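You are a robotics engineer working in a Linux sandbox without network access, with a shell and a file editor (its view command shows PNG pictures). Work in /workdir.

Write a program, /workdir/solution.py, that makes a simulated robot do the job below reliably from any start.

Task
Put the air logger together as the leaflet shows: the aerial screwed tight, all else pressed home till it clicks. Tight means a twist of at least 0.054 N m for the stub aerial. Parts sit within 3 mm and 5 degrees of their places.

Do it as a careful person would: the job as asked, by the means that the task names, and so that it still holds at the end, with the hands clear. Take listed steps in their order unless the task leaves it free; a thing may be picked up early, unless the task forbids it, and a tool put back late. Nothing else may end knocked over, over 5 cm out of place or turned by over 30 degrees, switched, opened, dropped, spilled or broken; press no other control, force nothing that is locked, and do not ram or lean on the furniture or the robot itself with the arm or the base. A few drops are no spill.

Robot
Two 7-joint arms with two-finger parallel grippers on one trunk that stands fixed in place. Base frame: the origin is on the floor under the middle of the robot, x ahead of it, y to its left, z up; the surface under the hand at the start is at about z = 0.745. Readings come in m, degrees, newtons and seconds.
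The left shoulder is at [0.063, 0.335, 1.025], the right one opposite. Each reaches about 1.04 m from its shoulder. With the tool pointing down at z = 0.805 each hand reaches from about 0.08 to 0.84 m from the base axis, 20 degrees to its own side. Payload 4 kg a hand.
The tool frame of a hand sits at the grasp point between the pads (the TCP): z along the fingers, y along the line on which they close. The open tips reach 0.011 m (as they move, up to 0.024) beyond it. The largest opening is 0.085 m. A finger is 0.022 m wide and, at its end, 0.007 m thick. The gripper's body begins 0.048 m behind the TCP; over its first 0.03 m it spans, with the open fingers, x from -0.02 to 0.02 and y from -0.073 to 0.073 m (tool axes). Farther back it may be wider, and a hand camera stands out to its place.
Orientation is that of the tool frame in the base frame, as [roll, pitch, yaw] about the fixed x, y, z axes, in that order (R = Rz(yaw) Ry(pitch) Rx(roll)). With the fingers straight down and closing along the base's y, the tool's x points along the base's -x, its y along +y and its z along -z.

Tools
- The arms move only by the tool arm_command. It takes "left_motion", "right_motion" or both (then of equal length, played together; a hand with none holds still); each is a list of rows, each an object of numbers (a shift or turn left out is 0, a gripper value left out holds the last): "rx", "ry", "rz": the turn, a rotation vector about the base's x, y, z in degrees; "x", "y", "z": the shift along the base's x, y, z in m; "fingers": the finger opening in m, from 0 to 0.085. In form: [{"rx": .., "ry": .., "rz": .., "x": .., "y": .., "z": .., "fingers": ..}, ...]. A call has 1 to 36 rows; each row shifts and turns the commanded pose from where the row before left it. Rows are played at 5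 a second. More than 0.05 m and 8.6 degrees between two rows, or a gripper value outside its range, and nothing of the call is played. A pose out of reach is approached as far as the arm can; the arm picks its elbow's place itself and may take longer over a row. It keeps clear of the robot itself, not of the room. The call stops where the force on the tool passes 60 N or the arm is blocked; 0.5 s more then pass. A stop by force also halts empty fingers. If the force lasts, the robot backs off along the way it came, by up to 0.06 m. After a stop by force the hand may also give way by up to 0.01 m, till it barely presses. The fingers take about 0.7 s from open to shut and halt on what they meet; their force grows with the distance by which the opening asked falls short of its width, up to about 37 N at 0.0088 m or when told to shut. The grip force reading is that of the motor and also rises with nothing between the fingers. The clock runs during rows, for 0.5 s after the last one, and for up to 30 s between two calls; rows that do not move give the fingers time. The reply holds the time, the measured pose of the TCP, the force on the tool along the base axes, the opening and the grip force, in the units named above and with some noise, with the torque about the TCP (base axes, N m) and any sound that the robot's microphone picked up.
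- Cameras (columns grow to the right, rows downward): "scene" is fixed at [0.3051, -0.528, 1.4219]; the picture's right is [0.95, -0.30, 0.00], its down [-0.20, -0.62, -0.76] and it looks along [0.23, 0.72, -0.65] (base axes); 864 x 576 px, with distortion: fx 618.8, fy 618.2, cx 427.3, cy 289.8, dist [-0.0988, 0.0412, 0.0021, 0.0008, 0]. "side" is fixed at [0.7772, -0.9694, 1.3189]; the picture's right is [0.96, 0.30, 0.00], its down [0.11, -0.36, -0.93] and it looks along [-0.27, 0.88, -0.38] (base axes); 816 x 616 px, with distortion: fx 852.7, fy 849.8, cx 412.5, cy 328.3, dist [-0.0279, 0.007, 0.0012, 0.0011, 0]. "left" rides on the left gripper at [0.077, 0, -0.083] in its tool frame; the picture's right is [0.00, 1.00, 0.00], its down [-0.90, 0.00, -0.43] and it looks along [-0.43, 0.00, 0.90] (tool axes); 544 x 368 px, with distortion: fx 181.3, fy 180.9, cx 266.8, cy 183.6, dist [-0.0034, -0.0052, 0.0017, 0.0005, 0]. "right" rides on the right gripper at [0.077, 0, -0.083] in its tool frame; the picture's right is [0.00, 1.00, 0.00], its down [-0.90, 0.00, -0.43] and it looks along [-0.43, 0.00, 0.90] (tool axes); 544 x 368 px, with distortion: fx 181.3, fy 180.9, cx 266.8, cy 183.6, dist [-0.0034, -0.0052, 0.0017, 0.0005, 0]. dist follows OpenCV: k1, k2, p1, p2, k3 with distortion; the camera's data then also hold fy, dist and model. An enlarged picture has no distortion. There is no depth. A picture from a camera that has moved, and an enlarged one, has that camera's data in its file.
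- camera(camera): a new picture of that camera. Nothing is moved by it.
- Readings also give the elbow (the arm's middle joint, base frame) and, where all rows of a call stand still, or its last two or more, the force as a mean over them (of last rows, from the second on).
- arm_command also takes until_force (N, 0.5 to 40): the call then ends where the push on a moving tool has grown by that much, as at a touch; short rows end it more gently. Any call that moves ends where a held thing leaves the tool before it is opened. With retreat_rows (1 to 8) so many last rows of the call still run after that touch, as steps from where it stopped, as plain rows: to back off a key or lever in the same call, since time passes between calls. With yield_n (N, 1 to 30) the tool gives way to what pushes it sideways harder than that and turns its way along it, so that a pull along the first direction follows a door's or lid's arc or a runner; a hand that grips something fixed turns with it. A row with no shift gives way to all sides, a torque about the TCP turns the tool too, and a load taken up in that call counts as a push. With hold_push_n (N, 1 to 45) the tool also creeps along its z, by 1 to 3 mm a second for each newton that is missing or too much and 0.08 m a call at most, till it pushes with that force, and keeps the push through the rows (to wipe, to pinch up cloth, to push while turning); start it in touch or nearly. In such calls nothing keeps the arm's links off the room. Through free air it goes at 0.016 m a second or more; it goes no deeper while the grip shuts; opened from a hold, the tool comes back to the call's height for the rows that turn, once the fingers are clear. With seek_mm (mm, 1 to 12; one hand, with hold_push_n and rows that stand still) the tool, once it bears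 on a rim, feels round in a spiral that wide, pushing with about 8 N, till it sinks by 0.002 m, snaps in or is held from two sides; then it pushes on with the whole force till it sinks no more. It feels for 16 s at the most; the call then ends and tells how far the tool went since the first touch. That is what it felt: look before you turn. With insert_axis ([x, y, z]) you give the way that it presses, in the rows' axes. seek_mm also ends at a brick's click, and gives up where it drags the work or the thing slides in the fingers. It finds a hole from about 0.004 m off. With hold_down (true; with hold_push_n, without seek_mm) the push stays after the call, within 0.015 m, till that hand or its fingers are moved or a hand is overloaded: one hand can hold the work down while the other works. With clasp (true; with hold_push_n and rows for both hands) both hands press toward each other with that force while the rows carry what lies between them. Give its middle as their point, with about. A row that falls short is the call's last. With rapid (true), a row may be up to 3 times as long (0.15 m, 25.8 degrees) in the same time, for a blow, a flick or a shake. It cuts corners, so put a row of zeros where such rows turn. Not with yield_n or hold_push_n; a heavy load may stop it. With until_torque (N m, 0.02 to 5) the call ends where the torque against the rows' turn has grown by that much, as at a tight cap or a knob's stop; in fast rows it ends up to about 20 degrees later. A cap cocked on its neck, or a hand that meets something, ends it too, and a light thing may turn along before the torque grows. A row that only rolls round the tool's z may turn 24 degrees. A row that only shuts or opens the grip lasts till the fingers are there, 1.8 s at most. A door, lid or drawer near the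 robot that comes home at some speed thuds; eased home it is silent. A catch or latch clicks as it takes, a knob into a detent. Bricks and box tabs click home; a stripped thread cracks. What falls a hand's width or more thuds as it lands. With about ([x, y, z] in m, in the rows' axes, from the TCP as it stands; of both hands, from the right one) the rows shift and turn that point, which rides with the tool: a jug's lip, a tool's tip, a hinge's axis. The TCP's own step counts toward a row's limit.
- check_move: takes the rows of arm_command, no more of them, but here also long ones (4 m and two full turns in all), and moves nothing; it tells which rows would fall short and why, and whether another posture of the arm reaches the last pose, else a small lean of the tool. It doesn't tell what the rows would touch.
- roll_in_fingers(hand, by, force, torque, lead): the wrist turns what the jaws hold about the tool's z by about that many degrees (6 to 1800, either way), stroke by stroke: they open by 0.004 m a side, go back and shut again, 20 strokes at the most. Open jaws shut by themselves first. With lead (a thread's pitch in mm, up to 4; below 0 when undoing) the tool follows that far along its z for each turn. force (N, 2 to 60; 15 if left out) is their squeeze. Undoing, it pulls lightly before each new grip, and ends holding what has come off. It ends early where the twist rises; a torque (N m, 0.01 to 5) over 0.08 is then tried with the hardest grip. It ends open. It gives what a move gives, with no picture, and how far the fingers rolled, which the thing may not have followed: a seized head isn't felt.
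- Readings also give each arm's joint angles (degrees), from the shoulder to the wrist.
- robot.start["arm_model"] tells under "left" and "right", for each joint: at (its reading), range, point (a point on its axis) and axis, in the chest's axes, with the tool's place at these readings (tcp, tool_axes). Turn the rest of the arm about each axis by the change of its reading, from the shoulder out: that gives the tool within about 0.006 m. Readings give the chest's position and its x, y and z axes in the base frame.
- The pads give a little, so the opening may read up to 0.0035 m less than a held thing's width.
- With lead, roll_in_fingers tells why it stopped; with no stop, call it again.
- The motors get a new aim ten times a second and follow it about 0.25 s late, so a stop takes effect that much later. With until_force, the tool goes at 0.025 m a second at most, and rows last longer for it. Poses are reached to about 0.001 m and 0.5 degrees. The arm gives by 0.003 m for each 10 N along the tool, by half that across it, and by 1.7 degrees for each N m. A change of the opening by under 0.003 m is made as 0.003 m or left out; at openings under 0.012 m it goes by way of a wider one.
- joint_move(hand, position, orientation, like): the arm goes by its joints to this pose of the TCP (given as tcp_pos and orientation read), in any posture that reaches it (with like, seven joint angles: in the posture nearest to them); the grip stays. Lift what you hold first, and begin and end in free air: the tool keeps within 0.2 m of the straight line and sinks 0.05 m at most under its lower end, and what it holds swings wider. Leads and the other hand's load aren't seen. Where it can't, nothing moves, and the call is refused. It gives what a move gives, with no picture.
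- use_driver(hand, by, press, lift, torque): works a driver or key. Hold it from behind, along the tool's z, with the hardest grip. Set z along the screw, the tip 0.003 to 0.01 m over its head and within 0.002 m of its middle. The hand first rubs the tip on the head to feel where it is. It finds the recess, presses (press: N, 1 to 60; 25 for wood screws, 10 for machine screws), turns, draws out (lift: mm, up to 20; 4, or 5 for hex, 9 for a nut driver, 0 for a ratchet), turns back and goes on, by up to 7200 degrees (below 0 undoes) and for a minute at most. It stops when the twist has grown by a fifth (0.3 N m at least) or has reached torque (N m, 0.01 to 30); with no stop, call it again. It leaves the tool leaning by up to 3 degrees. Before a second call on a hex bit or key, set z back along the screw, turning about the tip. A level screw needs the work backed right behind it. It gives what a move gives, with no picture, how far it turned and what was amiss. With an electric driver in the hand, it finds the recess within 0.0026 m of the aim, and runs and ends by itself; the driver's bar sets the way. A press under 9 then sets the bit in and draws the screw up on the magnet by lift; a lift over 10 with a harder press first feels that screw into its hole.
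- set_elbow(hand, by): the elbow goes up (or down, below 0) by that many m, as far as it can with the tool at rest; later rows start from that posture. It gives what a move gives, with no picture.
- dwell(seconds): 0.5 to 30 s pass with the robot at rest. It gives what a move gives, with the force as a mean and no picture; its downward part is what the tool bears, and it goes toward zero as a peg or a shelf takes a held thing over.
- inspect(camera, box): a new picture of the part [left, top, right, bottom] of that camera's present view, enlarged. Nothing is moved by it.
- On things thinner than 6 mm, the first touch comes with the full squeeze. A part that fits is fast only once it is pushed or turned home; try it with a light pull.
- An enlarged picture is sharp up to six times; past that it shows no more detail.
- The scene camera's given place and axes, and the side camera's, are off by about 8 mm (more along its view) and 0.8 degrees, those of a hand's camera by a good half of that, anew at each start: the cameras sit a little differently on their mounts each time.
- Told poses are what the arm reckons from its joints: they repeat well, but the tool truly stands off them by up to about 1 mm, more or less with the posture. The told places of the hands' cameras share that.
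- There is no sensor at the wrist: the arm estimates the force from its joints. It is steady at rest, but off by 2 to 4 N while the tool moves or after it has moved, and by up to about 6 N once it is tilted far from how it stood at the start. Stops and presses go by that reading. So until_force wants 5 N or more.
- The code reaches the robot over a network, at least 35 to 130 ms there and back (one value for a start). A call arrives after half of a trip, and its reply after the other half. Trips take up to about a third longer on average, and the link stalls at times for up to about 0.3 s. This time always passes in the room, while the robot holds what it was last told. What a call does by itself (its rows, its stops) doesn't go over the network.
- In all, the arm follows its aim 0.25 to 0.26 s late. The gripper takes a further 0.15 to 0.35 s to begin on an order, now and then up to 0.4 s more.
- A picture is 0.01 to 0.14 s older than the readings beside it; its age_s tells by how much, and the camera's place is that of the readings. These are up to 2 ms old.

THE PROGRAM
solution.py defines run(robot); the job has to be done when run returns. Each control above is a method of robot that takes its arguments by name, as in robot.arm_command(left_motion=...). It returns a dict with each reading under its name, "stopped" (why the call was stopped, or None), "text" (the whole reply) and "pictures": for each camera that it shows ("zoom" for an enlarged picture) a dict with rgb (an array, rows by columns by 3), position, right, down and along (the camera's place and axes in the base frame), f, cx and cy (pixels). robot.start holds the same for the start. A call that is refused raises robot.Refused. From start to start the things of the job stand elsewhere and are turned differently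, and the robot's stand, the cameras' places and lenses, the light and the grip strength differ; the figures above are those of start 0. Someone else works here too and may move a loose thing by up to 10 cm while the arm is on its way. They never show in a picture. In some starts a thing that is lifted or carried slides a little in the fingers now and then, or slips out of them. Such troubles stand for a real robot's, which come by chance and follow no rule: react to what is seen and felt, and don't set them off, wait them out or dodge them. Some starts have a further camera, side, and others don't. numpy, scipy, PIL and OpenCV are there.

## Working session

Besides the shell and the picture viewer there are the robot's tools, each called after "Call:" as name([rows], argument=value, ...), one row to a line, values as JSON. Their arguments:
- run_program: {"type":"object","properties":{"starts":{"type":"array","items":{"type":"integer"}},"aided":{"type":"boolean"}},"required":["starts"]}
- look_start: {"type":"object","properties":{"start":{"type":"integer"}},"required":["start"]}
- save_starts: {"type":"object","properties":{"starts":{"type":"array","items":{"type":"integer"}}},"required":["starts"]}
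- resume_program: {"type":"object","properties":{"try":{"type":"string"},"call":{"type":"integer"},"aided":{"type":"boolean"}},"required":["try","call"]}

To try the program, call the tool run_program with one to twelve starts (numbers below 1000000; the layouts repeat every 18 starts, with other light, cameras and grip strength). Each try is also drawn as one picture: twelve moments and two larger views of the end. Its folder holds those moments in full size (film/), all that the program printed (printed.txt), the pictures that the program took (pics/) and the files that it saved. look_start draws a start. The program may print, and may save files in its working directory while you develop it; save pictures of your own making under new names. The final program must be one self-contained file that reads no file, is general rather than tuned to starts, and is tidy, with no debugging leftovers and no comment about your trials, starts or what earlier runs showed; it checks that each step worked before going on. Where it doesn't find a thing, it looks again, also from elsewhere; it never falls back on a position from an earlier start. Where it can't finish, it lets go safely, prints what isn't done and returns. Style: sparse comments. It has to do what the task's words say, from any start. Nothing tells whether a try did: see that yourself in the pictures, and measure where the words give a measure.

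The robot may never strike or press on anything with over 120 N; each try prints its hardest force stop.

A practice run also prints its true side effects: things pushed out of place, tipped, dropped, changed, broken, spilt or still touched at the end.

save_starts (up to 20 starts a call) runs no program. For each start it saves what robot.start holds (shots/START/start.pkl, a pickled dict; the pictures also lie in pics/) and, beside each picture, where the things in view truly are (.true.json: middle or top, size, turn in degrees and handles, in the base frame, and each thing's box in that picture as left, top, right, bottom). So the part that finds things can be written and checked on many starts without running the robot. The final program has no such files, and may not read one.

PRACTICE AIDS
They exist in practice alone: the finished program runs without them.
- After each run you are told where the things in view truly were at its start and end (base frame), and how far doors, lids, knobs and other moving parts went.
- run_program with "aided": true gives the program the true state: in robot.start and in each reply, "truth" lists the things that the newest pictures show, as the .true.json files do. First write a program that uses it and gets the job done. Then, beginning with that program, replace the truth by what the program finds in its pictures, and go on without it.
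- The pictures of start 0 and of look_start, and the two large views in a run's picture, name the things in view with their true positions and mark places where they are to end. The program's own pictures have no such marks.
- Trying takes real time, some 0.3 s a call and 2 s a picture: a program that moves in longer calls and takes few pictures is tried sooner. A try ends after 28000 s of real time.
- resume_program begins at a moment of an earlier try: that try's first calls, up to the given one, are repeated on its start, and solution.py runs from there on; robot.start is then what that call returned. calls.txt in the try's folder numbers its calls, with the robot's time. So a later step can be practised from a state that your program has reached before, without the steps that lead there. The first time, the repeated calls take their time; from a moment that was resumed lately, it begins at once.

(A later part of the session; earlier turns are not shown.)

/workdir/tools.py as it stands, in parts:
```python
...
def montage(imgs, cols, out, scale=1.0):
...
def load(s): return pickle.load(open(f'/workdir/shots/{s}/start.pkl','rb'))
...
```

View /workdir/start0/pics/000_scene.png

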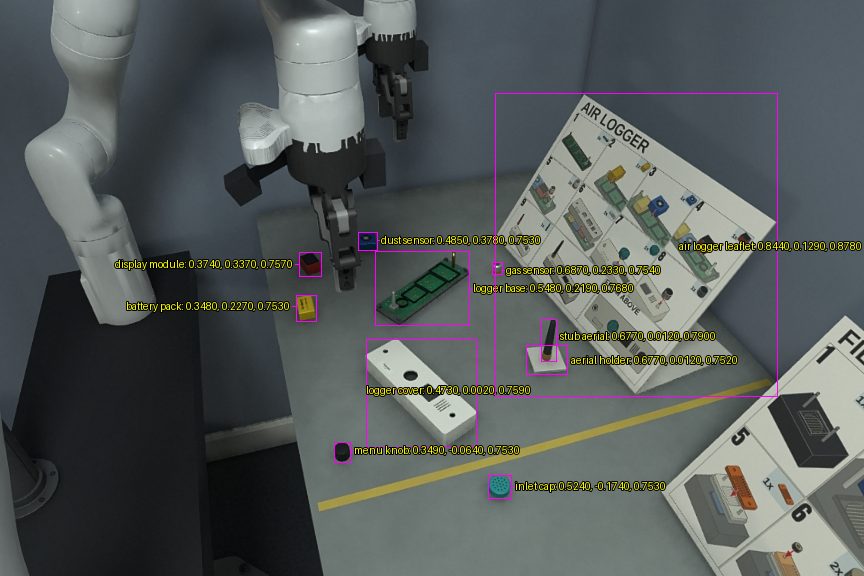

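```bash
cd /workdir && cat solution.py | sed -n 75,140p; head -60 layouts.txt; ls runs/006_start0 runs/008_start0; cat exp/ba.py
```

```text
        poses=best[1]
        if best[0]<0: print('LIMIT',best[0])
        rows=[dict(zip(['x','y','z','rx','ry','rz'],map(float,np.r_[b[0]-a[0],Rot.from_matrix(b[1]@a[1].T).as_rotvec(degrees=True)]))) for a,b in zip(poses,poses[1:])]
        if f is not None: rows[0]['fingers']=f
        rows+=[{}]*pad
        while rows:
            r=s.cmd(h,rows[:36],**k); rows=rows[36:]
            if r['stopped']: print('STOP',r['stopped']); break
        return r
    def cam(s,h):
        p,R=s.pose(h)
        return p+R@[0.077,0,-0.083],R@np.array([[0,1,0],[-0.903,0,-0.43],[-0.43,0,0.903]]).T
    def zoom(s,h,X,half,tag=''):
        c,Rc=s.cam(h); q=Rc.T@(np.array(X)-c)
        u=266.8+181.3*q[0]/q[2]; v=183.6+181.3*q[1]/q[2]; a=min(183,max(31,181.3*half/q[2])); b=a*544/368
        u=np.clip(u,b,544-b); v=np.clip(v,a,368-a)
        box=[int(u-b),int(v-a),int(u+b),int(v+a)]
        r=s.note(s.r.inspect(camera=h,box=box))
        s.log.append(dict(tag=tag,hand=h,pic=r['pictures']['zoom'],read={k:v for k,v in s.last.items() if k.startswith(h)},truth=dict(s.T),box=box))
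        return r
    def save(s): pickle.dump(s.log,open('log.pkl','wb'))
def tip(w):
    return 0.011+0.0135*(1-(w/0.085)**2)
def run(robot):
    b=Bot(robot); h='left'
    b.jmove('right',[0.2,-0.55,1.05],down(-40))
    parts=[('gas sensor',0.017,0.009),('logger cover',0.058,0.008),('inlet cap',0.027,0.007),('menu knob',0.02,0.003),('stub aerial',0.014,0.03),('display module',0.026,0.008),('battery pack',0.042,0.007)]
    for n,w,zt in parts:
        b.jmove(h,[0.45,0.2,1.0],down(0))
        for k in range(2):
            c=np.array(b.T[n]['centre']); yw=b.T[n]['yaw']
            if n in('gas sensor','inlet cap','menu knob','stub aerial'): yw=0
            b.move(h,[c[0],c[1],0.88],down(yw),f=min(0.085,w+0.02))
            b.zoom(h,c,0.2,'look')
        c=np.array(b.T[n]['centre'])
        zg=0.745+zt+tip(w)
        b.move(h,[c[0],c[1],zg+0.02],down(yw),pad=1)
        b.move(h,[c[0],c[1],zg],down(yw),pad=2,step=0.01)
        r=b.cmd(h,[{'fingers':0}]); print(n,r['left_opening'])
        b.move(h,[c[0],c[1],0.9])
        b.move(h,[0.42,0.1,0.95],down(0))
        for ang in (-75,-35):
            b.move(h,[0.45,-0.1,1.0],rot([ang,0,0])@down(0))
            p,R=b.pose(h); print(p,R[:,2],b.q(h))
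            sc=robot.start['pictures']['side']; q=np.array([sc['right'],sc['down'],sc['along']])@(p+R[:,2]*0.03-sc['position']); u,v=sc['cx']+sc['f']*q[0]/q[2],sc['cy']+sc['f']*q[1]/q[2]
            a=85 if n=='logger cover' else 51
            r=robot.inspect(camera='side',box=[int(u-1.33*a),int(v-a),int(u+1.33*a),int(v+a)])
            b.log.append(dict(tag='under '+n,pic=r['pictures']['zoom'],read=dict(b.last)))
        b.move(h,[0.42,0.1,0.95],down(0))
        b.move(h,[c[0],c[1],0.9],down(yw))
        b.move(h,[c[0],c[1],zg+0.02],down(yw),pad=1)
        b.move(h,[c[0],c[1],zg+0.0005],down(yw),step=0.005,until_force=6)
        b.cmd(h,[{'fingers':w+0.015}])
        b.move(h,[c[0],c[1],0.9])
    b.save()
0 [0.5308, 0.3344, 1.007] [0.3756, -0.02, 1.0371] [179.9, 0.0, -179.9] [-180.0, 0.0, -180.0] [ 0.3051 -0.528   1.4219] [0.0001, -0.0, 1.0248] ['scene', 'right', 'left', 'side']
     logger base [0.548, 0.219, 0.768] [0.18, 0.058, 0.046] -149.0 0 [0.745, 0.791]
     battery pack [0.348, 0.227, 0.753] [0.026, 0.042, 0.017] -1.0 0 [0.745, 0.762]
     dust sensor [0.485, 0.378, 0.753] [0.036, 0.036, 0.016] -11.0 0 [0.745, 0.761]
     display module [0.374, 0.337, 0.757] [0.032, 0.026, 0.023] -75.0 0 [0.745, 0.768]
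     gas sensor [0.687, 0.233, 0.754] [0.017, 0.017, 0.018] -111.0 0 [0.745, 0.763]
     logger cover [0.473, 0.002, 0.759] [0.18, 0.058, 0.028] -68.0 0 [0.745, 0.773]
     inlet cap [0.524, -0.174, 0.753] [0.027, 0.027, 0.016] -155.0 0 [0.745, 0.761]
     menu knob [0.349, -0.064, 0.753] [0.02, 0.02, 0.016] -173.0 0 [0.745, 0.761]
     stub aerial [0.677, 0.012, 0.79] [0.014, 0.014, 0.078] 80.0 0 [0.751, 0.829]
     air logger leaflet [0.844, 0.129, 0.878] [0.42, 0.193, 0.265] -84.0 0 [0.745, 1.01]
     aerial holder [0.677, 0.012, 0.752] [0.05, 0.05, 0.014] -100.0 0 [0.745, 0.759]
1 [0.3958, 0.373, 1.0109] [0.373, -0.0489, 1.0836] [179.9, 0.1, 179.9] [180.0, 0.0, -180.0] [ 0.6829 -0.2879  1.5363] [0.0001, -0.0002, 1.0247] ['scene', 'right', 'left', 'side']
     logger base [0.43, 0.078, 0.768] [0.18, 0.058, 0.046] 90.0 0 [0.745, 0.791]
     battery pack [0.525, 0.015, 0.753] [0.026, 0.042, 0.017] 81.0 0 [0.745, 0.762]
     dust sensor [0.369, 0.373, 0.753] [0.036, 0.036, 0.016] -59.0 0 [0.745, 0.761]
     display module [0.486, 0.284, 0.757] [0.032, 0.026, 0.023] -75.0 0 [0.745, 0.768]
     gas sensor [0.417, 0.283, 0.754] [0.017, 0.017, 0.018] -120.0 0 [0.745, 0.763]
     logger cover [0.292, 0.1, 0.759] [0.18, 0.058, 0.028] 6.0 0 [0.745, 0.773]
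     inlet cap [0.3, -0.07, 0.753] [0.027, 0.027, 0.016] -20.0 0 [0.745, 0.761]
     menu knob [0.286, -0.019, 0.753] [0.02, 0.02, 0.016] 177.0 0 [0.745, 0.761]
     stub aerial [0.564, -0.05, 0.79] [0.014, 0.014, 0.078] 111.0 0 [0.751, 0.829]
     aerial holder [0.564, -0.05, 0.752] [0.05, 0.05, 0.014] -69.0 0 [0.745, 0.759]
2 [0.4388, 0.4203, 1.0923] [0.5364, -0.0842, 0.9917] [180.0, 0.2, -179.9] [180.0, 0.1, 180.0] [ 0.0783 -0.3489  1.3983] [0.0001, -0.0001, 1.0248] ['scene', 'right', 'left', 'side']
     logger base [0.614, 0.249, 0.768] [0.18, 0.058, 0.046] 84.0 0 [0.745, 0.791]
     battery pack [0.403, 0.361, 0.753] [0.026, 0.042, 0.017] -115.0 0 [0.745, 0.762]
     dust sensor [0.471, 0.423, 0.753] [0.036, 0.036, 0.016] 71.0 0 [0.745, 0.761]
     display module [0.546, 0.096, 0.757] [0.032, 0.026, 0.023] -138.0 0 [0.745, 0.768]
     gas sensor [0.46, 0.074, 0.754] [0.017, 0.017, 0.018] 53.0 0 [0.745, 0.763]
     logger cover [0.424, 0.232, 0.759] [0.18, 0.058, 0.028] -169.0 0 [0.745, 0.773]
     inlet cap [0.508, -0.008, 0.753] [0.027, 0.027, 0.016] -168.0 0 [0.745, 0.761]
     menu knob [0.445, 0.126, 0.753] [0.02, 0.02, 0.016] -166.0 0 [0.745, 0.761]
     stub aerial [0.578, -0.01, 0.79] [0.014, 0.014, 0.078] 59.0 0 [0.751, 0.829]
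     aerial holder [0.578, -0.01, 0.752] [0.05, 0.05, 0.014] -121.0 0 [0.745, 0.759]
     air logger leaflet [0.803, 0.13, 0.878] [0.42, 0.193, 0.265] -96.0 0 [0.745, 1.01]
     steel thumb nut [0.495, -0.458, 0.849] [0.019, 0.019, 0.012] -90.0 0 [0.843, 0.855]
     fan guard [0.495, -0.5, 0.839] [0.104, 0.044, 0.008] -90.0 0 [0.835, 0.843]
     dust filter [0.495, -0.5, 0.831] [0.11, 0.051, 0.008] -90.0 0 [0.827, 0.835]
3 [0.4466, 0.3093, 1.0369] [0.3754, -0.0223, 1.0218] [179.8, 0.1, -180.0] [179.9, 0.0, -179.9] [ 0.8173 -0.264   1.6077] [-0.0001, 0.0001, 1.0248] ['scene', 'right', 'left', 'side']
     logger base [0.499, 0.123, 0.768] [0.18, 0.058, 0.046] -33.0 0 [0.745, 0.791]
     battery pack [0.382, 0.335, 0.753] [0.026, 0.042, 0.017] -29.0 0 [0.745, 0.762]
     dust sensor [0.333, 0.111, 0.753] [0.036, 0.036, 0.016] -174.0 0 [0.745, 0.761]
     display module [0.336, 0.031, 0.757] [0.032, 0.026, 0.023] -113.0 0 [0.745, 0.768]
     gas sensor [0.374, 0.232, 0.754] [0.017, 0.017, 0.018] 40.0 0 [0.745, 0.763]
     logger cover [0.349, -0.101, 0.759] [0.18, 0.058, 0.028] 81.0 0 [0.745, 0.773]
     inlet cap [0.53, 0.249, 0.753] [0.027, 0.027, 0.016] -75.0 0 [0.745, 0.761]
     menu knob [0.52, -0.152, 0.753] [0.02, 0.02, 0.016] 147.0 0 [0.745, 0.761]
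     stub aerial [0.558, -0.076, 0.79] [0.014, 0.014, 0.078] 92.0 0 [0.751, 0.829]
     aerial holder [0.558, -0.076, 0.752] [0.05, 0.05, 0.014] -88.0 0 [0.745, 0.759]
     air logger leaflet [0.757, 0.23, 0.878] [0.42, 0.193, 0.265] -101.0 0 [0.745, 1.01]
4 [0.4249, 0.1752, 1.0757] [0.484, -0.2472, 1.0686] [180.0, -0.1, 180.0] [-180.0, 0.1, 180.0] [ 0.0707 -0.3934  1.4958] [-0.0002, -0.0001, 1.0248] ['scene', 'right', 'left', 'side']
     logger base [0.613, -0.099, 0.768] [0.18, 0.058, 0.046] -86.0 0 [0.745, 0.791]
     battery pack [0.394, 0.379, 0.753] [0.026, 0.042, 0.017] 48.0 0 [0.745, 0.762]
     dust sensor [0.379, 0.168, 0.753] [0.036, 0.036, 0.016] -98.0 0 [0.745, 0.761]
     display module [0.451, 0.031, 0.757] [0.032, 0.026, 0.023] -163.0 0 [0.745, 0.768]
     gas sensor [0.5, 0.106, 0.754] [0.017, 0.017, 0.018] -26.0 0 [0.745, 0.763]
     logger cover [0.532, 0.223, 0.759] [0.18, 0.058, 0.028] -173.0 0 [0.745, 0.773]
     inlet cap [0.544, 0.019, 0.753] [0.027, 0.027, 0.016] -171.0 0 [0.745, 0.761]
     menu knob [0.346, 0.092, 0.753] [0.02, 0.02, 0.016] -109.0 0 [0.745, 0.761]
     stub aerial [0.495, -0.093, 0.79] [0.014, 0.014, 0.078] 78.0 0 [0.751, 0.829]
runs/006_start0:
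calls.txt
film
film.png
log.pkl
pics
printed.txt
solution.py

runs/008_start0:
calls.txt
film
film.png
log.pkl
pics
printed.txt
solution.py
import sys; sys.path.insert(0,'/workdir'); sys.path.insert(0,'/workdir/exp')
from tools import *; from lib1 import *
from scipy.optimize import least_squares
from scipy.sparse import lil_matrix
L=pickle.load(open('runs/005_start0/log.pkl','rb'))
B=[l for l in L if l['tag']=='logger base']
Tb=(np.array([0.548,0.219,0.745]),rot([0,0,-149]))
def camT(p,d=np.zeros(6)):
    R=Rot.from_matrix(np.array([p['right'],p['down'],p['along']]).T).as_matrix()
    return p['position']+R@d[:3]/1000,R@rot(d[3:])
def proj(p,X,d=np.zeros(6)):
    c,R=camT(p,d); q=(X-c)@R
    return q[...,:2]/q[...,2:]*p['f']+[p['cx'],p['cy']]
res=0.00015
def grid(z):
    xs=np.arange(-0.1,0.1,res); ys=np.arange(0.04,-0.04,-res)
    G=np.stack(list(np.meshgrid(xs,ys))+[np.full((len(ys),len(xs)),z)],-1)
    return G@Tb[1].T+Tb[0]
if __name__=='__main__':
    G=grid(0.007); sift=cv2.SIFT_create(contrastThreshold=0.02); F=[]
    for i,l in enumerate(B):
        if i%4==0: F.append(None); continue
        uv=proj(l['pic'],G).astype(np.float32)
        im=cv2.remap(l['pic']['rgb'],uv[...,0],uv[...,1],cv2.INTER_CUBIC)
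        m=((uv[...,0]>8)&(uv[...,0]<536)&(uv[...,1]>8)&(uv[...,1]<363)).astype(np.uint8)
        g=cv2.cvtColor(im,cv2.COLOR_RGB2GRAY)
        k=cv2.goodFeaturesToTrack(g,80,0.03,12,mask=m,blockSize=7)
        F.append((g,uv,k,m))
    obs=[];pts=[]
    hp=lambda g: g.astype(np.float32)-cv2.GaussianBlur(g.astype(np.float32),(0,0),8)
    for i in range(len(B)):
        if F[i] is None or i//4 not in (0,2,4): continue
        g,uv,k,m=F[i][:4]; H=hp(g)
        for (x,y) in k[:,0].astype(int):
            w=11
            if y<80 or y>g.shape[0]-80 or x<80 or x>g.shape[1]-80: continue
            if g[y-w:y+w+1,x-w:x+w+1].min()<0: continue
            t=H[y-w:y+w+1,x-w:x+w+1]; o=[(i,uv[y,x])]
            for j in range(len(B)):
                if F[j] is None or j//4==i//4 or not F[j][3][y,x]: continue
                if len(F[j])==4: F[j]=F[j]+(hp(F[j][0]),)
                s=65; S=cv2.matchTemplate(F[j][4][y-s:y+s+1,x-s:x+s+1],t,cv2.TM_CCOEFF_NORMED)
                _,v,_,(a,b)=cv2.minMaxLoc(S)
                S2=S.copy(); S2[max(0,b-4):b+5,max(0,a-4):a+5]=0
                if v>0.88 and S2.max()<v-0.08 and 0<a<S.shape[1]-1 and 0<b<S.shape[0]-1:
                    da=(S[b,a-1]-S[b,a+1])/(2*(S[b,a-1]-2*v+S[b,a+1])); db=(S[b-1,a]-S[b+1,a])/(2*(S[b-1,a]-2*v+S[b+1,a]))
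                    X,Y=x-s+w+a+da,y-s+w+b+db
                    o.append((j,cv2.getRectSubPix(F[j][1][...,0].copy(),(1,1),(float(X),float(Y)))[0,0:1].tolist()+cv2.getRectSubPix(F[j][1][...,1].copy(),(1,1),(float(X),float(Y)))[0,0:1].tolist()))
            if len(o)>=4:
                for j,u in o: obs.append((len(pts),j,*u))
                pts.append(G[y,x])
    obs=np.array(obs); pts=np.array(pts); print(len(pts),len(obs),np.bincount(obs[:,1].astype(int)//4))
    pi=obs[:,0].astype(int); vi=obs[:,1].astype(int)
    N=6+48+32*3
    def fun(x):
        d=x[:6]; dv=x[6:54].reshape(8,6); dp=x[54:N].reshape(32,3); P=pts+x[N:].reshape(-1,3)/1000; r=np.zeros((len(obs),2))
        for j in np.unique(vi):
            m=vi==j; r[m]=proj(B[j]['pic'],P[pi[m]],d+dv[j//4]+np.r_[dp[j],0,0,0])-obs[m,2:]
        return np.r_[r.ravel()/0.3,(dv/[0.2,0.2,0.2,0.03,0.03,0.03]).ravel(),dp.ravel()/0.07]
    x=np.zeros(N+3*len(pts)); n=2*len(obs)
    for it in range(12):
        r=fun(x); J=np.zeros((len(r),len(x)))
        for k in range(N):
            y=x.copy(); y[k]+=1e-3; J[:,k]=(fun(y)-r)/1e-3
        for k in range(3):
            y=x.copy(); y[N+k::3]+=1e-3; g=(fun(y)-r)[:n]/1e-3
            J[np.arange(n),N+3*np.repeat(pi,2)+k]=g
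        w=np.ones(len(r)); c=max(1.5,40/2**it); w[:n]=np.repeat(1/(1+(r[:n].reshape(-1,2)**2).sum(1)/c**2),2)
        x-=np.linalg.solve(J.T@(J*w[:,None])+1e-6*np.eye(len(x)),J.T@(w*r))
        print(x[:6],np.median(abs(r[:n]))*0.3)
    print(x[6:54].reshape(8,6)); print(x[54:N].reshape(32,3).std(0))
    P=pts+x[N:].reshape(-1,3)/1000; print(np.percentile(P[:,2],[5,25,50,75,95])*1000)
    D=[x[:6]+x[6:54].reshape(8,6)[j//4]+np.r_[x[54:N].reshape(32,3)[j],0,0,0] for j in range(32)]
    pickle.dump((x[:6],D,P),open('exp/ba.pkl','wb'))
```

```bash
cd /workdir && python -c "
import pickle
from tools import *
L=pickle.load(open('runs/006_start0/log.pkl','rb'))
print([ (i,l['tag']) for i,l in enumerate(L)])
idx=[i for i,l in enumerate(L) if 'near' in l['tag'] or 'held' in l['tag']]
montage([L[i]['pic']['rgb'] for i in idx[:16]],4,'pics/m.png',0.75)
print([(i,L[i]['tag']) for i in idx[:16]])
"; sed -n '/^def run/,$p' runs/006_start0/solution.py; cat runs/006_start0/printed.txt | head -80
```

```text
[(0, 'battery pack held'), (1, 'battery pack near'), (2, 'battery pack touch'), (3, 'battery pack in'), (4, 'battery pack after'), (5, 'dust sensor held'), (6, 'dust sensor near'), (7, 'dust sensor touch'), (8, 'dust sensor in'), (9, 'dust sensor after'), (10, 'display module held'), (11, 'display module near'), (12, 'display module touch'), (13, 'display module in'), (14, 'display module after'), (15, 'gas sensor held'), (16, 'gas sensor near'), (17, 'gas sensor touch'), (18, 'gas sensor in'), (19, 'gas sensor after'), (20, 'logger cover held'), (21, 'logger cover near'), (22, 'logger cover touch'), (23, 'logger cover in'), (24, 'logger cover after'), (25, 'inlet cap held'), (26, 'inlet cap near'), (27, 'inlet cap touch'), (28, 'inlet cap in'), (29, 'inlet cap after'), (30, 'menu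 knob held'), (31, 'menu knob near'), (32, 'menu knob touch'), (33, 'menu knob in'), (34, 'menu knob after')]
[(0, 'battery pack held'), (1, 'battery pack near'), (5, 'dust sensor held'), (6, 'dust sensor near'), (10, 'display module held'), (11, 'display module near'), (15, 'gas sensor held'), (16, 'gas sensor near'), (20, 'logger cover held'), (21, 'logger cover near'), (25, 'inlet cap held'), (26, 'inlet cap near'), (30, 'menu knob held'), (31, 'menu knob near')]
def run(robot):
    b=Bot(robot); h='left'
    b.jmove('right',[0.35,-0.35,1.05],down(0))
    b.jmove(h,[0.45,0.25,1.0],down(0))
    Rb=rot([0,0,-149.35]); pb=np.array([0.548,0.219,0.745])+Rb@[0.0002,-0.0007,0]
    parts=[('battery pack',-0.056,0.042,0.008,0.007),('dust sensor',-0.0185,0.036,0.008,0.007),('display module',0.022,0.026,0.008,0.008),('gas sensor',0.0535,0.017,0.008,0.007),
      ('logger cover',0,0.058,0.006,0.008),('inlet cap',-0.0185,0.027,0.029,0.006),('menu knob',0.0735,0.02,0.035,0.003)]
    for n,x,w,zs,zt in parts:
        c=np.array(b.T[n]['centre']); yw=b.T[n]['yaw']
        if n in('gas sensor','inlet cap','menu knob'): yw=0
        flip=180 if n=='logger cover' else 0
        zg=0.745+zt+tip(w)
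        b.move(h,[c[0],c[1],0.88],down(yw+flip),f=min(0.085,w+0.02))
        b.move(h,[c[0],c[1],zg+0.02],down(yw+flip),pad=1)
        r=b.move(h,[c[0],c[1],zg],down(yw+flip),pad=2,step=0.01); show(n+' down',r)
        r=b.cmd(h,[{'fingers':0}]); show('grip',r)
        b.zoom(h,[c[0],c[1],0.755],0.04,n+' held')
        b.move(h,[c[0],c[1],0.88],pad=1)
        s=pb+Rb@[x,0,0]
        R=down(-149.35+180 if n!='logger cover' else -149.35+flip)
        r=b.move(h,[s[0],s[1],0.88],R); show('over',r)
        p,_=b.pose(h); sc=robot.start['pictures']['side']; q=np.array([sc['right'],sc['down'],sc['along']])@(p-[0,0,0.02]-sc['position']); u,v=sc['cx']+sc['f']*q[0]/q[2],sc['cy']+sc['f']*q[1]/q[2]
        robot.inspect(camera='side',box=[int(u-68),int(v-50),int(u+68),int(v+50)])
        z=zg+zs+(0.02 if n!='logger cover' else 0.025)
        r=b.move(h,[s[0],s[1],z],R,pad=2); show('near',r); print('err',(b.pose(h)[0]-[s[0],s[1],z])*1000)
        r=b.move(h,[s[0],s[1],z],R,pad=2); print('err',(b.pose(h)[0]-[s[0],s[1],z])*1000)
        b.zoom(h,[s[0],s[1],0.765],0.05,n+' near')
        r=b.cmd(h,[{'z':-0.003}]*14,until_force=6); show('touch',r); print('height over seat',b.pose(h)[0][2]-zg-zs)
        b.zoom(h,[s[0],s[1],0.765],0.05,n+' touch')
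        r=b.cmd(h,[{}]*5,hold_push_n=25,seek_mm=3); show('seek',r); print('height over seat',b.pose(h)[0][2]-zg-zs)
        b.zoom(h,[s[0],s[1],0.765],0.05,n+' in')
        r=b.cmd(h,[{'fingers':min(0.085,w+0.012)}]); show('open',r)
        p,_=b.pose(h); b.move(h,[p[0],p[1],0.88])
        b.zoom(h,[s[0],s[1],0.765],0.06,n+' after'); print(b.T[n],b.T['logger base'])
    b.save()
jmove [ -4.2  -1.6   0.  107.5   0.   74.1   4.2] 0.0001 -> [  4.2  -2.    8.1 107.8   0.2  74.    3.8] 7.3
jmove [ 11.4  14.9   0.   97.9  -0.   67.2 -11.4] 0.0 -> [ 13.3  14.9   2.5  97.9  -0.8  67.1 -10.8] 15.5
battery pack down [0.3478, 0.227, 0.773] [-179.8, -0.2, -1.1] F [0.0, 0.6, 1.0] T [0.07, 0.04, -0.06] open 0.0624 0.1 {'stopped': None, 'clock': 19.6}
grip [0.3474, 0.2271, 0.7736] [-179.8, -0.2, -1.1] F [0.0, 0.8, 0.6] T [-0.01, 0.03, -0.01] open 0.042 36.2 {'stopped': None, 'clock': 21.5}
over [0.5954, 0.2483, 0.8796] [179.8, -0.3, 30.6] F [-1.1, 0.6, 0.2] T [0.12, 0.02, -0.06] open 0.042 36.7 {'stopped': None, 'clock': 25.0}
near [0.5957, 0.2476, 0.8021] [-179.9, -0.1, 30.5] F [0.3, 1.2, -1.4] T [-0.21, 0.14, -0.1] open 0.042 36.7 {'stopped': None, 'clock': 26.4}
err [ 0.0523 -0.4486  0.8961]
err [-0.0477  0.2514 -0.9039]
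touch [0.5955, 0.2482, 0.7851] [179.7, 0.3, 31.0] F [-0.7, 0.5, 1.0] T [0.03, -0.09, -0.02] open 0.042 37.2 {'stopped': "stopped in row 8 (left hand): the force on the tool changed by as much as was asked; the commanded pose now lies on the row's line, as far along as the tool got", 'clock': 29.7, 'stopped in row 8 (left hand)': "the force on the tool changed by as much as was asked; the commanded pose now lies on the row's line, as far along as the tool got"}
height over seat 0.0038960553633218334
seek [0.5921, 0.2467, 0.7809] [-179.7, -0.1, 31.0] F [-2.1, 0.5, 0.1] T [0.03, -0.22, -0.02] open 0.042 37.1 {'stopped': 'stopped in row 5 (left hand): it sank and bears again, or is held from two sides; the commanded pose is now the measured one', 'clock': 33.9, 'the left tool went since the first touch': [-0.0036, -0.0018, -0.0041], 'heard': 'snap', 'stopped in row 5 (left hand)': 'it sank and bears again, or is held from two sides; the commanded pose is now the measured one'}
height over seat -0.00030394463667814814
open [0.5932, 0.2461, 0.7808] [-179.7, -0.1, 31.0] F [-1.3, -0.6, -1.2] T [0.08, -0.24, -0.03] open 0.054 0.2 {'stopped': None, 'clock': 35.1}
{'name': 'battery pack', 'centre': [0.593, 0.246, 0.761], 'size': [0.026, 0.042, 0.017], 'yaw': 31.0, 'tilt': 0, 'foot_top_z': [0.753, 0.77]} {'name': 'logger base', 'centre': [0.546, 0.218, 0.768], 'size': [0.18, 0.058, 0.046], 'yaw': -149.0, 'tilt': 0, 'foot_top_z': [0.745, 0.791]}
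dust sensor down [0.4851, 0.3782, 0.7738] [180.0, -0.3, -10.9] F [-1.0, -0.2, 0.6] T [0.09, -0.23, 0.03] open 0.0567 0.0 {'stopped': None, 'clock': 41.2}
grip [0.4852, 0.3782, 0.7741] [180.0, -0.4, -11.0] F [-1.0, 0.0, 0.7] T [0.06, -0.24, 0.0] open 0.0359 37.2 {'stopped': None, 'clock': 43.0}
over [0.5639, 0.2289, 0.8793] [-179.8, 0.2, 30.7] F [-0.3, 1.3, 0.3] T [0.05, 0.08, -0.04] open 0.0359 36.7 {'stopped': None, 'clock': 46.4}
near [0.5632, 0.2288, 0.8021] [179.9, -0.1, 30.6] F [0.3, 0.1, 0.8] T [0.11, 0.06, -0.05] open 0.0359 36.4 {'stopped': None, 'clock': 47.9}
err [-0.1866 -0.1314  0.0216]
err [-0.0866 -0.1314  0.2216]
touch [0.5633, 0.2285, 0.7858] [179.9, -0.2, 30.7] F [-0.8, 0.2, 0.9] T [0.19, -0.13, -0.01] open 0.0359 36.9 {'stopped': "stopped in row 8 (left hand): the force on the tool changed by as much as was asked; the commanded pose now lies on the row's line, as far along as the tool got", 'clock': 51.3, 'stopped in row 8 (left hand)': "the force on the tool changed by as much as was asked; the commanded pose now lies on the row's line, as far along as the tool got"}
height over seat 0.0037215916955017983
seek [0.56, 0.2274, 0.7819] [180.0, 0.0, 30.8] F [-1.5, 0.5, -1.5] T [0.0, -0.17, -0.23] open 0.0359 36.5 {'stopped': 'stopped in row 5 (left hand): it sank and bears again, or is held from two sides; the commanded pose is now the measured one', 'clock': 55.5, 'the left tool went since the first touch': [-0.0034, -0.0012, -0.004], 'heard': 'snap', 'stopped in row 5 (left hand)': 'it sank and bears again, or is held from two sides; the commanded pose is now the measured one'}
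height over seat -0.00017840830449821626
open [0.5603, 0.2278, 0.7822] [179.9, 0.0, 30.7] F [-0.6, 0.7, -1.2] T [-0.04, -0.06, -0.27] open 0.0481 0.1 {'stopped': None, 'clock': 56.8}
{'name': 'dust sensor', 'centre': [0.561, 0.227, 0.761], 'size': [0.036, 0.036, 0.016], 'yaw': 31.0, 'tilt': 0, 'foot_top_z': [0.753, 0.769]} {'name': 'logger base', 'centre': [0.545, 0.218, 0.768], 'size': [0.18, 0.058, 0.046], 'yaw': -149.0, 'tilt': 0, 'foot_top_z': [0.745, 0.791]}
display module down [0.374, 0.3369, 0.7767] [179.9, 0.1, -75.1] F [-0.4, 0.4, 0.3] T [0.05, -0.17, -0.31] open 0.0481 0.0 {'stopped': None, 'clock': 64.1}
grip [0.374, 0.3369, 0.7767] [179.9, 0.1, -75.1] F [-0.8, 0.3, 0.7] T [0.01, -0.24, -0.28] open 0.026 36.7 {'stopped': None, 'clock': 65.9}
over [0.528, 0.2081, 0.879] [-179.6, -0.4, 30.7] F [-0.7, 1.4, -1.4] T [-0.08, -0.13, 0.03] open 0.026 36.7 {'stopped': None, 'clock': 70.7}
near [0.5284, 0.2089, 0.8048] [179.7, 0.3, 30.6] F [0.3, 0.9, 0.2] T [-0.12, 0.03, -0.04] open 0.026 36.9 {'stopped': None, 'clock': 72.1}
err [-0.1445  0.6152  0.5631]
err [ 0.3555 -0.4848  0.2631]
touch [0.529, 0.2081, 0.788] [-180.0, -0.1, 30.7] F [-0.5, 0.4, 1.3] T [0.02, 0.02, -0.18] open 0.026 37.0 {'stopped': "stopped in row 8 (left hand): the force on the tool changed by as much as was asked; the commanded pose now lies on the row's line, as far along as the tool got", 'clock': 75.5, 'stopped in row 8 (left hand)': "the force on the tool changed by as much as was asked; the commanded pose now lies on the row's line, as far along as the tool got"}
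height over seat 0.0037631141868512755
seek [0.5255, 0.2072, 0.7842] [179.9, 0.2, 30.6] F [-0.7, -0.1, 1.1] T [0.06, -0.16, -0.21] open 0.026 36.6 {'stopped': 'stopped in row 5 (left hand): it sank and bears again, or is held from two sides; the commanded pose is now the measured one', 'clock': 79.9, 'the left tool went since the first touch': [-0.0037, -0.0009, -0.0038], 'heard': 'snap', 'stopped in row 5 (left hand)': 'it sank and bears again, or is held from two sides; the commanded pose is now the measured one'}
height over seat -3.688581314875011e-05
open [0.5266, 0.2069, 0.7841] [180.0, 0.2, 30.6] F [-0.9, -0.1, 0.3] T [0.06, -0.28, -0.12] open 0.0376 0.1 {'stopped': None, 'clock': 81.1}
{'name': 'display module', 'centre': [0.525, 0.206, 0.764], 'size': [0.032, 0.026, 0.023], 'yaw': 31.0, 'tilt': 0, 'foot_top_z': [0.753, 0.776]} {'name': 'logger base', 'centre': [0.544, 0.217, 0.768], 'size': [0.18, 0.058, 0.046], 'yaw': -150.0, 'tilt': 0, 'foot_top_z': [0.745, 0.791]}
gas sensor down [0.6869, 0.2328, 0.7765] [-179.9, 0.0, 0.4] F [-0.5, 0.3, 0.0] T [0.01, -0.1, -0.03] open 0.0376 0.1 {'stopped': None, 'clock': 87.0}
grip [0.6869, 0.2328, 0.7767] [-179.9, 0.0, 0.4] F [-0.7, 0.1, 0.1] T [0.06, -0.14, -0.03] open 0.0164 37.0 {'stopped': None, 'clock': 88.3}
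over [0.5008, 0.1924, 0.8799] [180.0, -0.1, 30.8] F [-0.2, 1.3, -0.4] T [-0.08, -0.04, -0.26] open 0.0164 36.7 {'stopped': None, 'clock': 91.3}
near [0.5014, 0.1923, 0.8034] [-180.0, 0.1, 30.7] F [-0.4, -0.1, 0.6] T [0.12, -0.09, -0.1] open 0.0164 37.0 {'stopped': None, 'clock': 92.8}
err [-0.0452  0.0736 -0.56  ]
err [0.1548 0.1736 0.84  ]
touch [0.5025, 0.1923, 0.7881] [-180.0, 0.1, 30.7] F [0.0, 0.9, 1.2] T [-0.14, -0.05, -0.06] open 0.016 36.5 {'stopped': "stopped in row 8 (left hand): the force on the tool changed by as much as was asked; the commanded pose now lies on the row's line, as far along as the tool got", 'clock': 96.1, 'stopped in row 8 (left hand)': "the force on the tool changed by as much as was asked; the commanded pose now lies on the row's line, as far along as the tool got"}
height over seat 0.0041400000000000395
seek [0.5007, 0.1942, 0.7818] [179.7, 0.2, 30.9] F [-1.6, 1.2, 0.9] T [0.09, -0.18, -0.09] open 0.016 36.3 {'stopped': 'stopped in row 5 (left hand): it sank and bears again, or is held from two sides; the commanded pose is now the measured one', 'clock': 104.7, 'the left tool went since the first touch': [-0.0018, 0.0021, -0.0061], 'heard': 'pop, snap', 'stopped in row 5 (left hand)': 'it sank and bears again, or is held from two sides; the commanded pose is now the measured one'}
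height over seat -0.002159999999999933
open [0.5016, 0.1939, 0.7816] [179.6, 0.1, 30.8] F [-1.7, 0.6, -0.4] T [-0.01, -0.3, -0.08] open 0.0288 0.2 {'stopped': None, 'clock': 105.9}
{'name': 'gas sensor', 'centre': [0.501, 0.193, 0.762], 'size': [0.017, 0.017, 0.018], 'yaw': -75.0, 'tilt': 0, 'foot_top_z': [0.753, 0.771]} {'name': 'logger base', 'centre': [0.547, 0.219, 0.768], 'size': [0.18, 0.058, 0.046], 'yaw': -150.0, 'tilt': 0, 'foot_top_z': [0.745, 0.791]}
logger cover down [0.4811, 0.0046, 0.7801] [178.4, 0.5, 112.4] F [3.7, 4.3, 13.0] T [0.37, -0.6, 0.19] open 0.0813 9.2 {'stopped': None, 'clock': 113.1}
grip [0.4779, -0.0002, 0.7944] [179.4, 0.8, 111.9] F [-4.0, 6.0, 38.0] T [-0.09, 0.23, -0.04] open 0.03 10.0 {'stopped': None, 'clock': 115.4}
STOP stopped in row 3 (left hand): the held thing left the tool; the commanded pose is now the measured one
over [0.5473, 0.2198, 0.8801] [179.8, 0.0, 30.6] F [0.6, -0.1, -1.5] T [0.22, -0.02, -0.14] open 0.0 28.0 {'stopped': None, 'clock': 119.1}
near [0.5474, 0.2187, 0.8016] [179.9, 0.0, 30.7] F [-0.9, 0.9, 0.0] T [-0.04, -0.13, -0.02] open 0.0 27.8 {'stopped': None, 'clock': 120.6}
err [-0.0711 -0.8002 -0.6143]
err [0.2289 0.1998 0.4857]
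touch [0.548, 0.2197, 0.8006] [179.9, 0.0, 30.7] F [0.6, 0.7, 1.6] T [-0.06, 0.0, -0.02] open 0.0 27.0 {'stopped': "stopped in row 4 (left hand): the force on the tool changed by as much as was asked; the commanded pose now lies on the row's line, as far along as the tool got", 'clock': 123.1, 'stopped in row 4 (left hand)': "the force on the tool changed by as much as was asked; the commanded pose now lies on the row's line, as far along as the tool got"}
height over seat 0.02338567474048437
seek [0.5462, 0.2206, 0.7997] [179.9, 2.0, 30.4] F [0.2, -2.7, 7.3] T [-0.17, 0.15, 0.0] open 0.0 27.3 {'stopped': None, 'clock': 140.3, 'the left tool went since the first touch': [-0.0022, 0.0003, -0.0003]}
height over seat 0.02248567474048436
open [0.5463, 0.2208, 0.7999] [179.9, 2.2, 30.3] F [0.1, 1.4, -0.5] T [0.0, 0.02, -0.03] open 0.0703 0.0 {'stopped': None, 'clock': 142.8}
{'name': 'logger cover', 'centre': [0.47, 0.072, 0.759], 'size': [0.18, 0.058, 0.028], 'yaw': -69.0, 'tilt': 0, 'foot_top_z': [0.745, 0.773]} {'name': 'logger base', 'centre': [0.547, 0.219, 0.768], 'size': [0.18, 0.058, 0.046], 'yaw': -150.0, 'tilt': 0, 'foot_top_z': [0.745, 0.791]}
inlet cap down [0.5239, -0.1737, 0.7734] [-179.9, 0.1, -0.1] F [-0.5, 0.3, 0.2] T [0.17, -0.02, -0.06] open 0.0473 0.0 {'stopped': None, 'clock': 151.0}
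grip [0.5239, -0.1738, 0.7736] [-179.9, 0.1, -0.1] F [-0.6, 0.3, 0.2] T [0.17, -0.04, -0.04] open 0.0273 36.8 {'stopped': None, 'clock': 152.7}
over [0.5628, 0.2287, 0.8797] [179.8, -0.1, 30.5] F [-0.1, 0.3, 0.3] T [0.05, 0.0, -0.21] open 0.0275 37.1 {'stopped': None, 'clock': 157.6}
near [0.5633, 0.2288, 0.8231] [-179.9, 0.0, 30.9] F [0.0, 0.7, -0.7] T [0.09, -0.02, 0.03] open 0.0275 37.0 {'stopped': None, 'clock': 159.0}
err [-0.0866 -0.1314 -0.0379]
err [ 0.6134 -0.3314 -0.2379]
touch [0.5635, 0.229, 0.7969] [-179.9, 0.0, 30.4] F [-0.3, 1.6, 0.4] T [-0.14, 0.15, -0.07] open 0.0275 36.5 {'stopped': "stopped in row 12 (left hand): the force on the tool changed by as much as was asked; the commanded pose now lies on the row's line, as far along as the tool got", 'clock': 163.1, 'stopped in row 12 (left hand)': "the force on the tool changed by as much as was asked; the commanded pose now lies on the row's line, as far along as the tool got"}
height over seat -0.0062378546712802165
seek [0.5662, 0.2309, 0.7958] [-180.0, 0.0, 29.5] F [-6.7, 0.3, 8.1] T [0.11, -0.08, 0.01] open 0.0273 37.0 {'stopped': None, 'clock': 180.3, 'the left tool went since the first touch': [0.0026, 0.0022, -0.001]}
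height over seat -0.007337854671280317
open [0.5663, 0.2313, 0.7959] [179.9, -0.1, 29.5] F [-1.8, 0.8, -1.2] T [0.03, -0.19, -0.02] open 0.0393 0.1 {'stopped': None, 'clock': 182.0}
{'name': 'inlet cap', 'centre': [0.567, 0.231, 0.777], 'size': [0.027, 0.027, 0.016], 'yaw': -127.0, 'tilt': 0, 'foot_top_z': [0.769, 0.785]} {'name': 'logger base', 'centre': [0.547, 0.219, 0.768], 'size': [0.18, 0.058, 0.046], 'yaw': -150.0, 'tilt': 0, 'foot_top_z': [0.745, 0.791]}
menu knob down [0.3486, -0.0638, 0.7717] [180.0, -0.1, 0.2] F [-1.0, -0.5, 0.4] T [0.24, -0.2, -0.03] open 0.0393 0.1 {'stopped': None, 'clock': 190.2}
grip [0.3486, -0.0638, 0.7716] [180.0, -0.1, 0.2] F [-0.9, -0.3, 0.2] T [0.2, -0.17, -0.01] open 0.0195 37.1 {'stopped': None, 'clock': 191.5}
over [0.4844, 0.1824, 0.8791] [-180.0, 0.0, 30.6] F [-1.0, -0.1, 0.1] T [0.1, -0.15, -0.22] open 0.0195 36.9 {'stopped': None, 'clock': 195.4}
near [0.4835, 0.1817, 0.8263] [-179.9, -0.1, 30.6] F [0.0, 0.2, 0.3] T [0.24, -0.14, 0.07] open 0.0195 36.4 {'stopped': None, 'clock': 196.8}
err [-0.7392 -0.3305 -0.4526]
```

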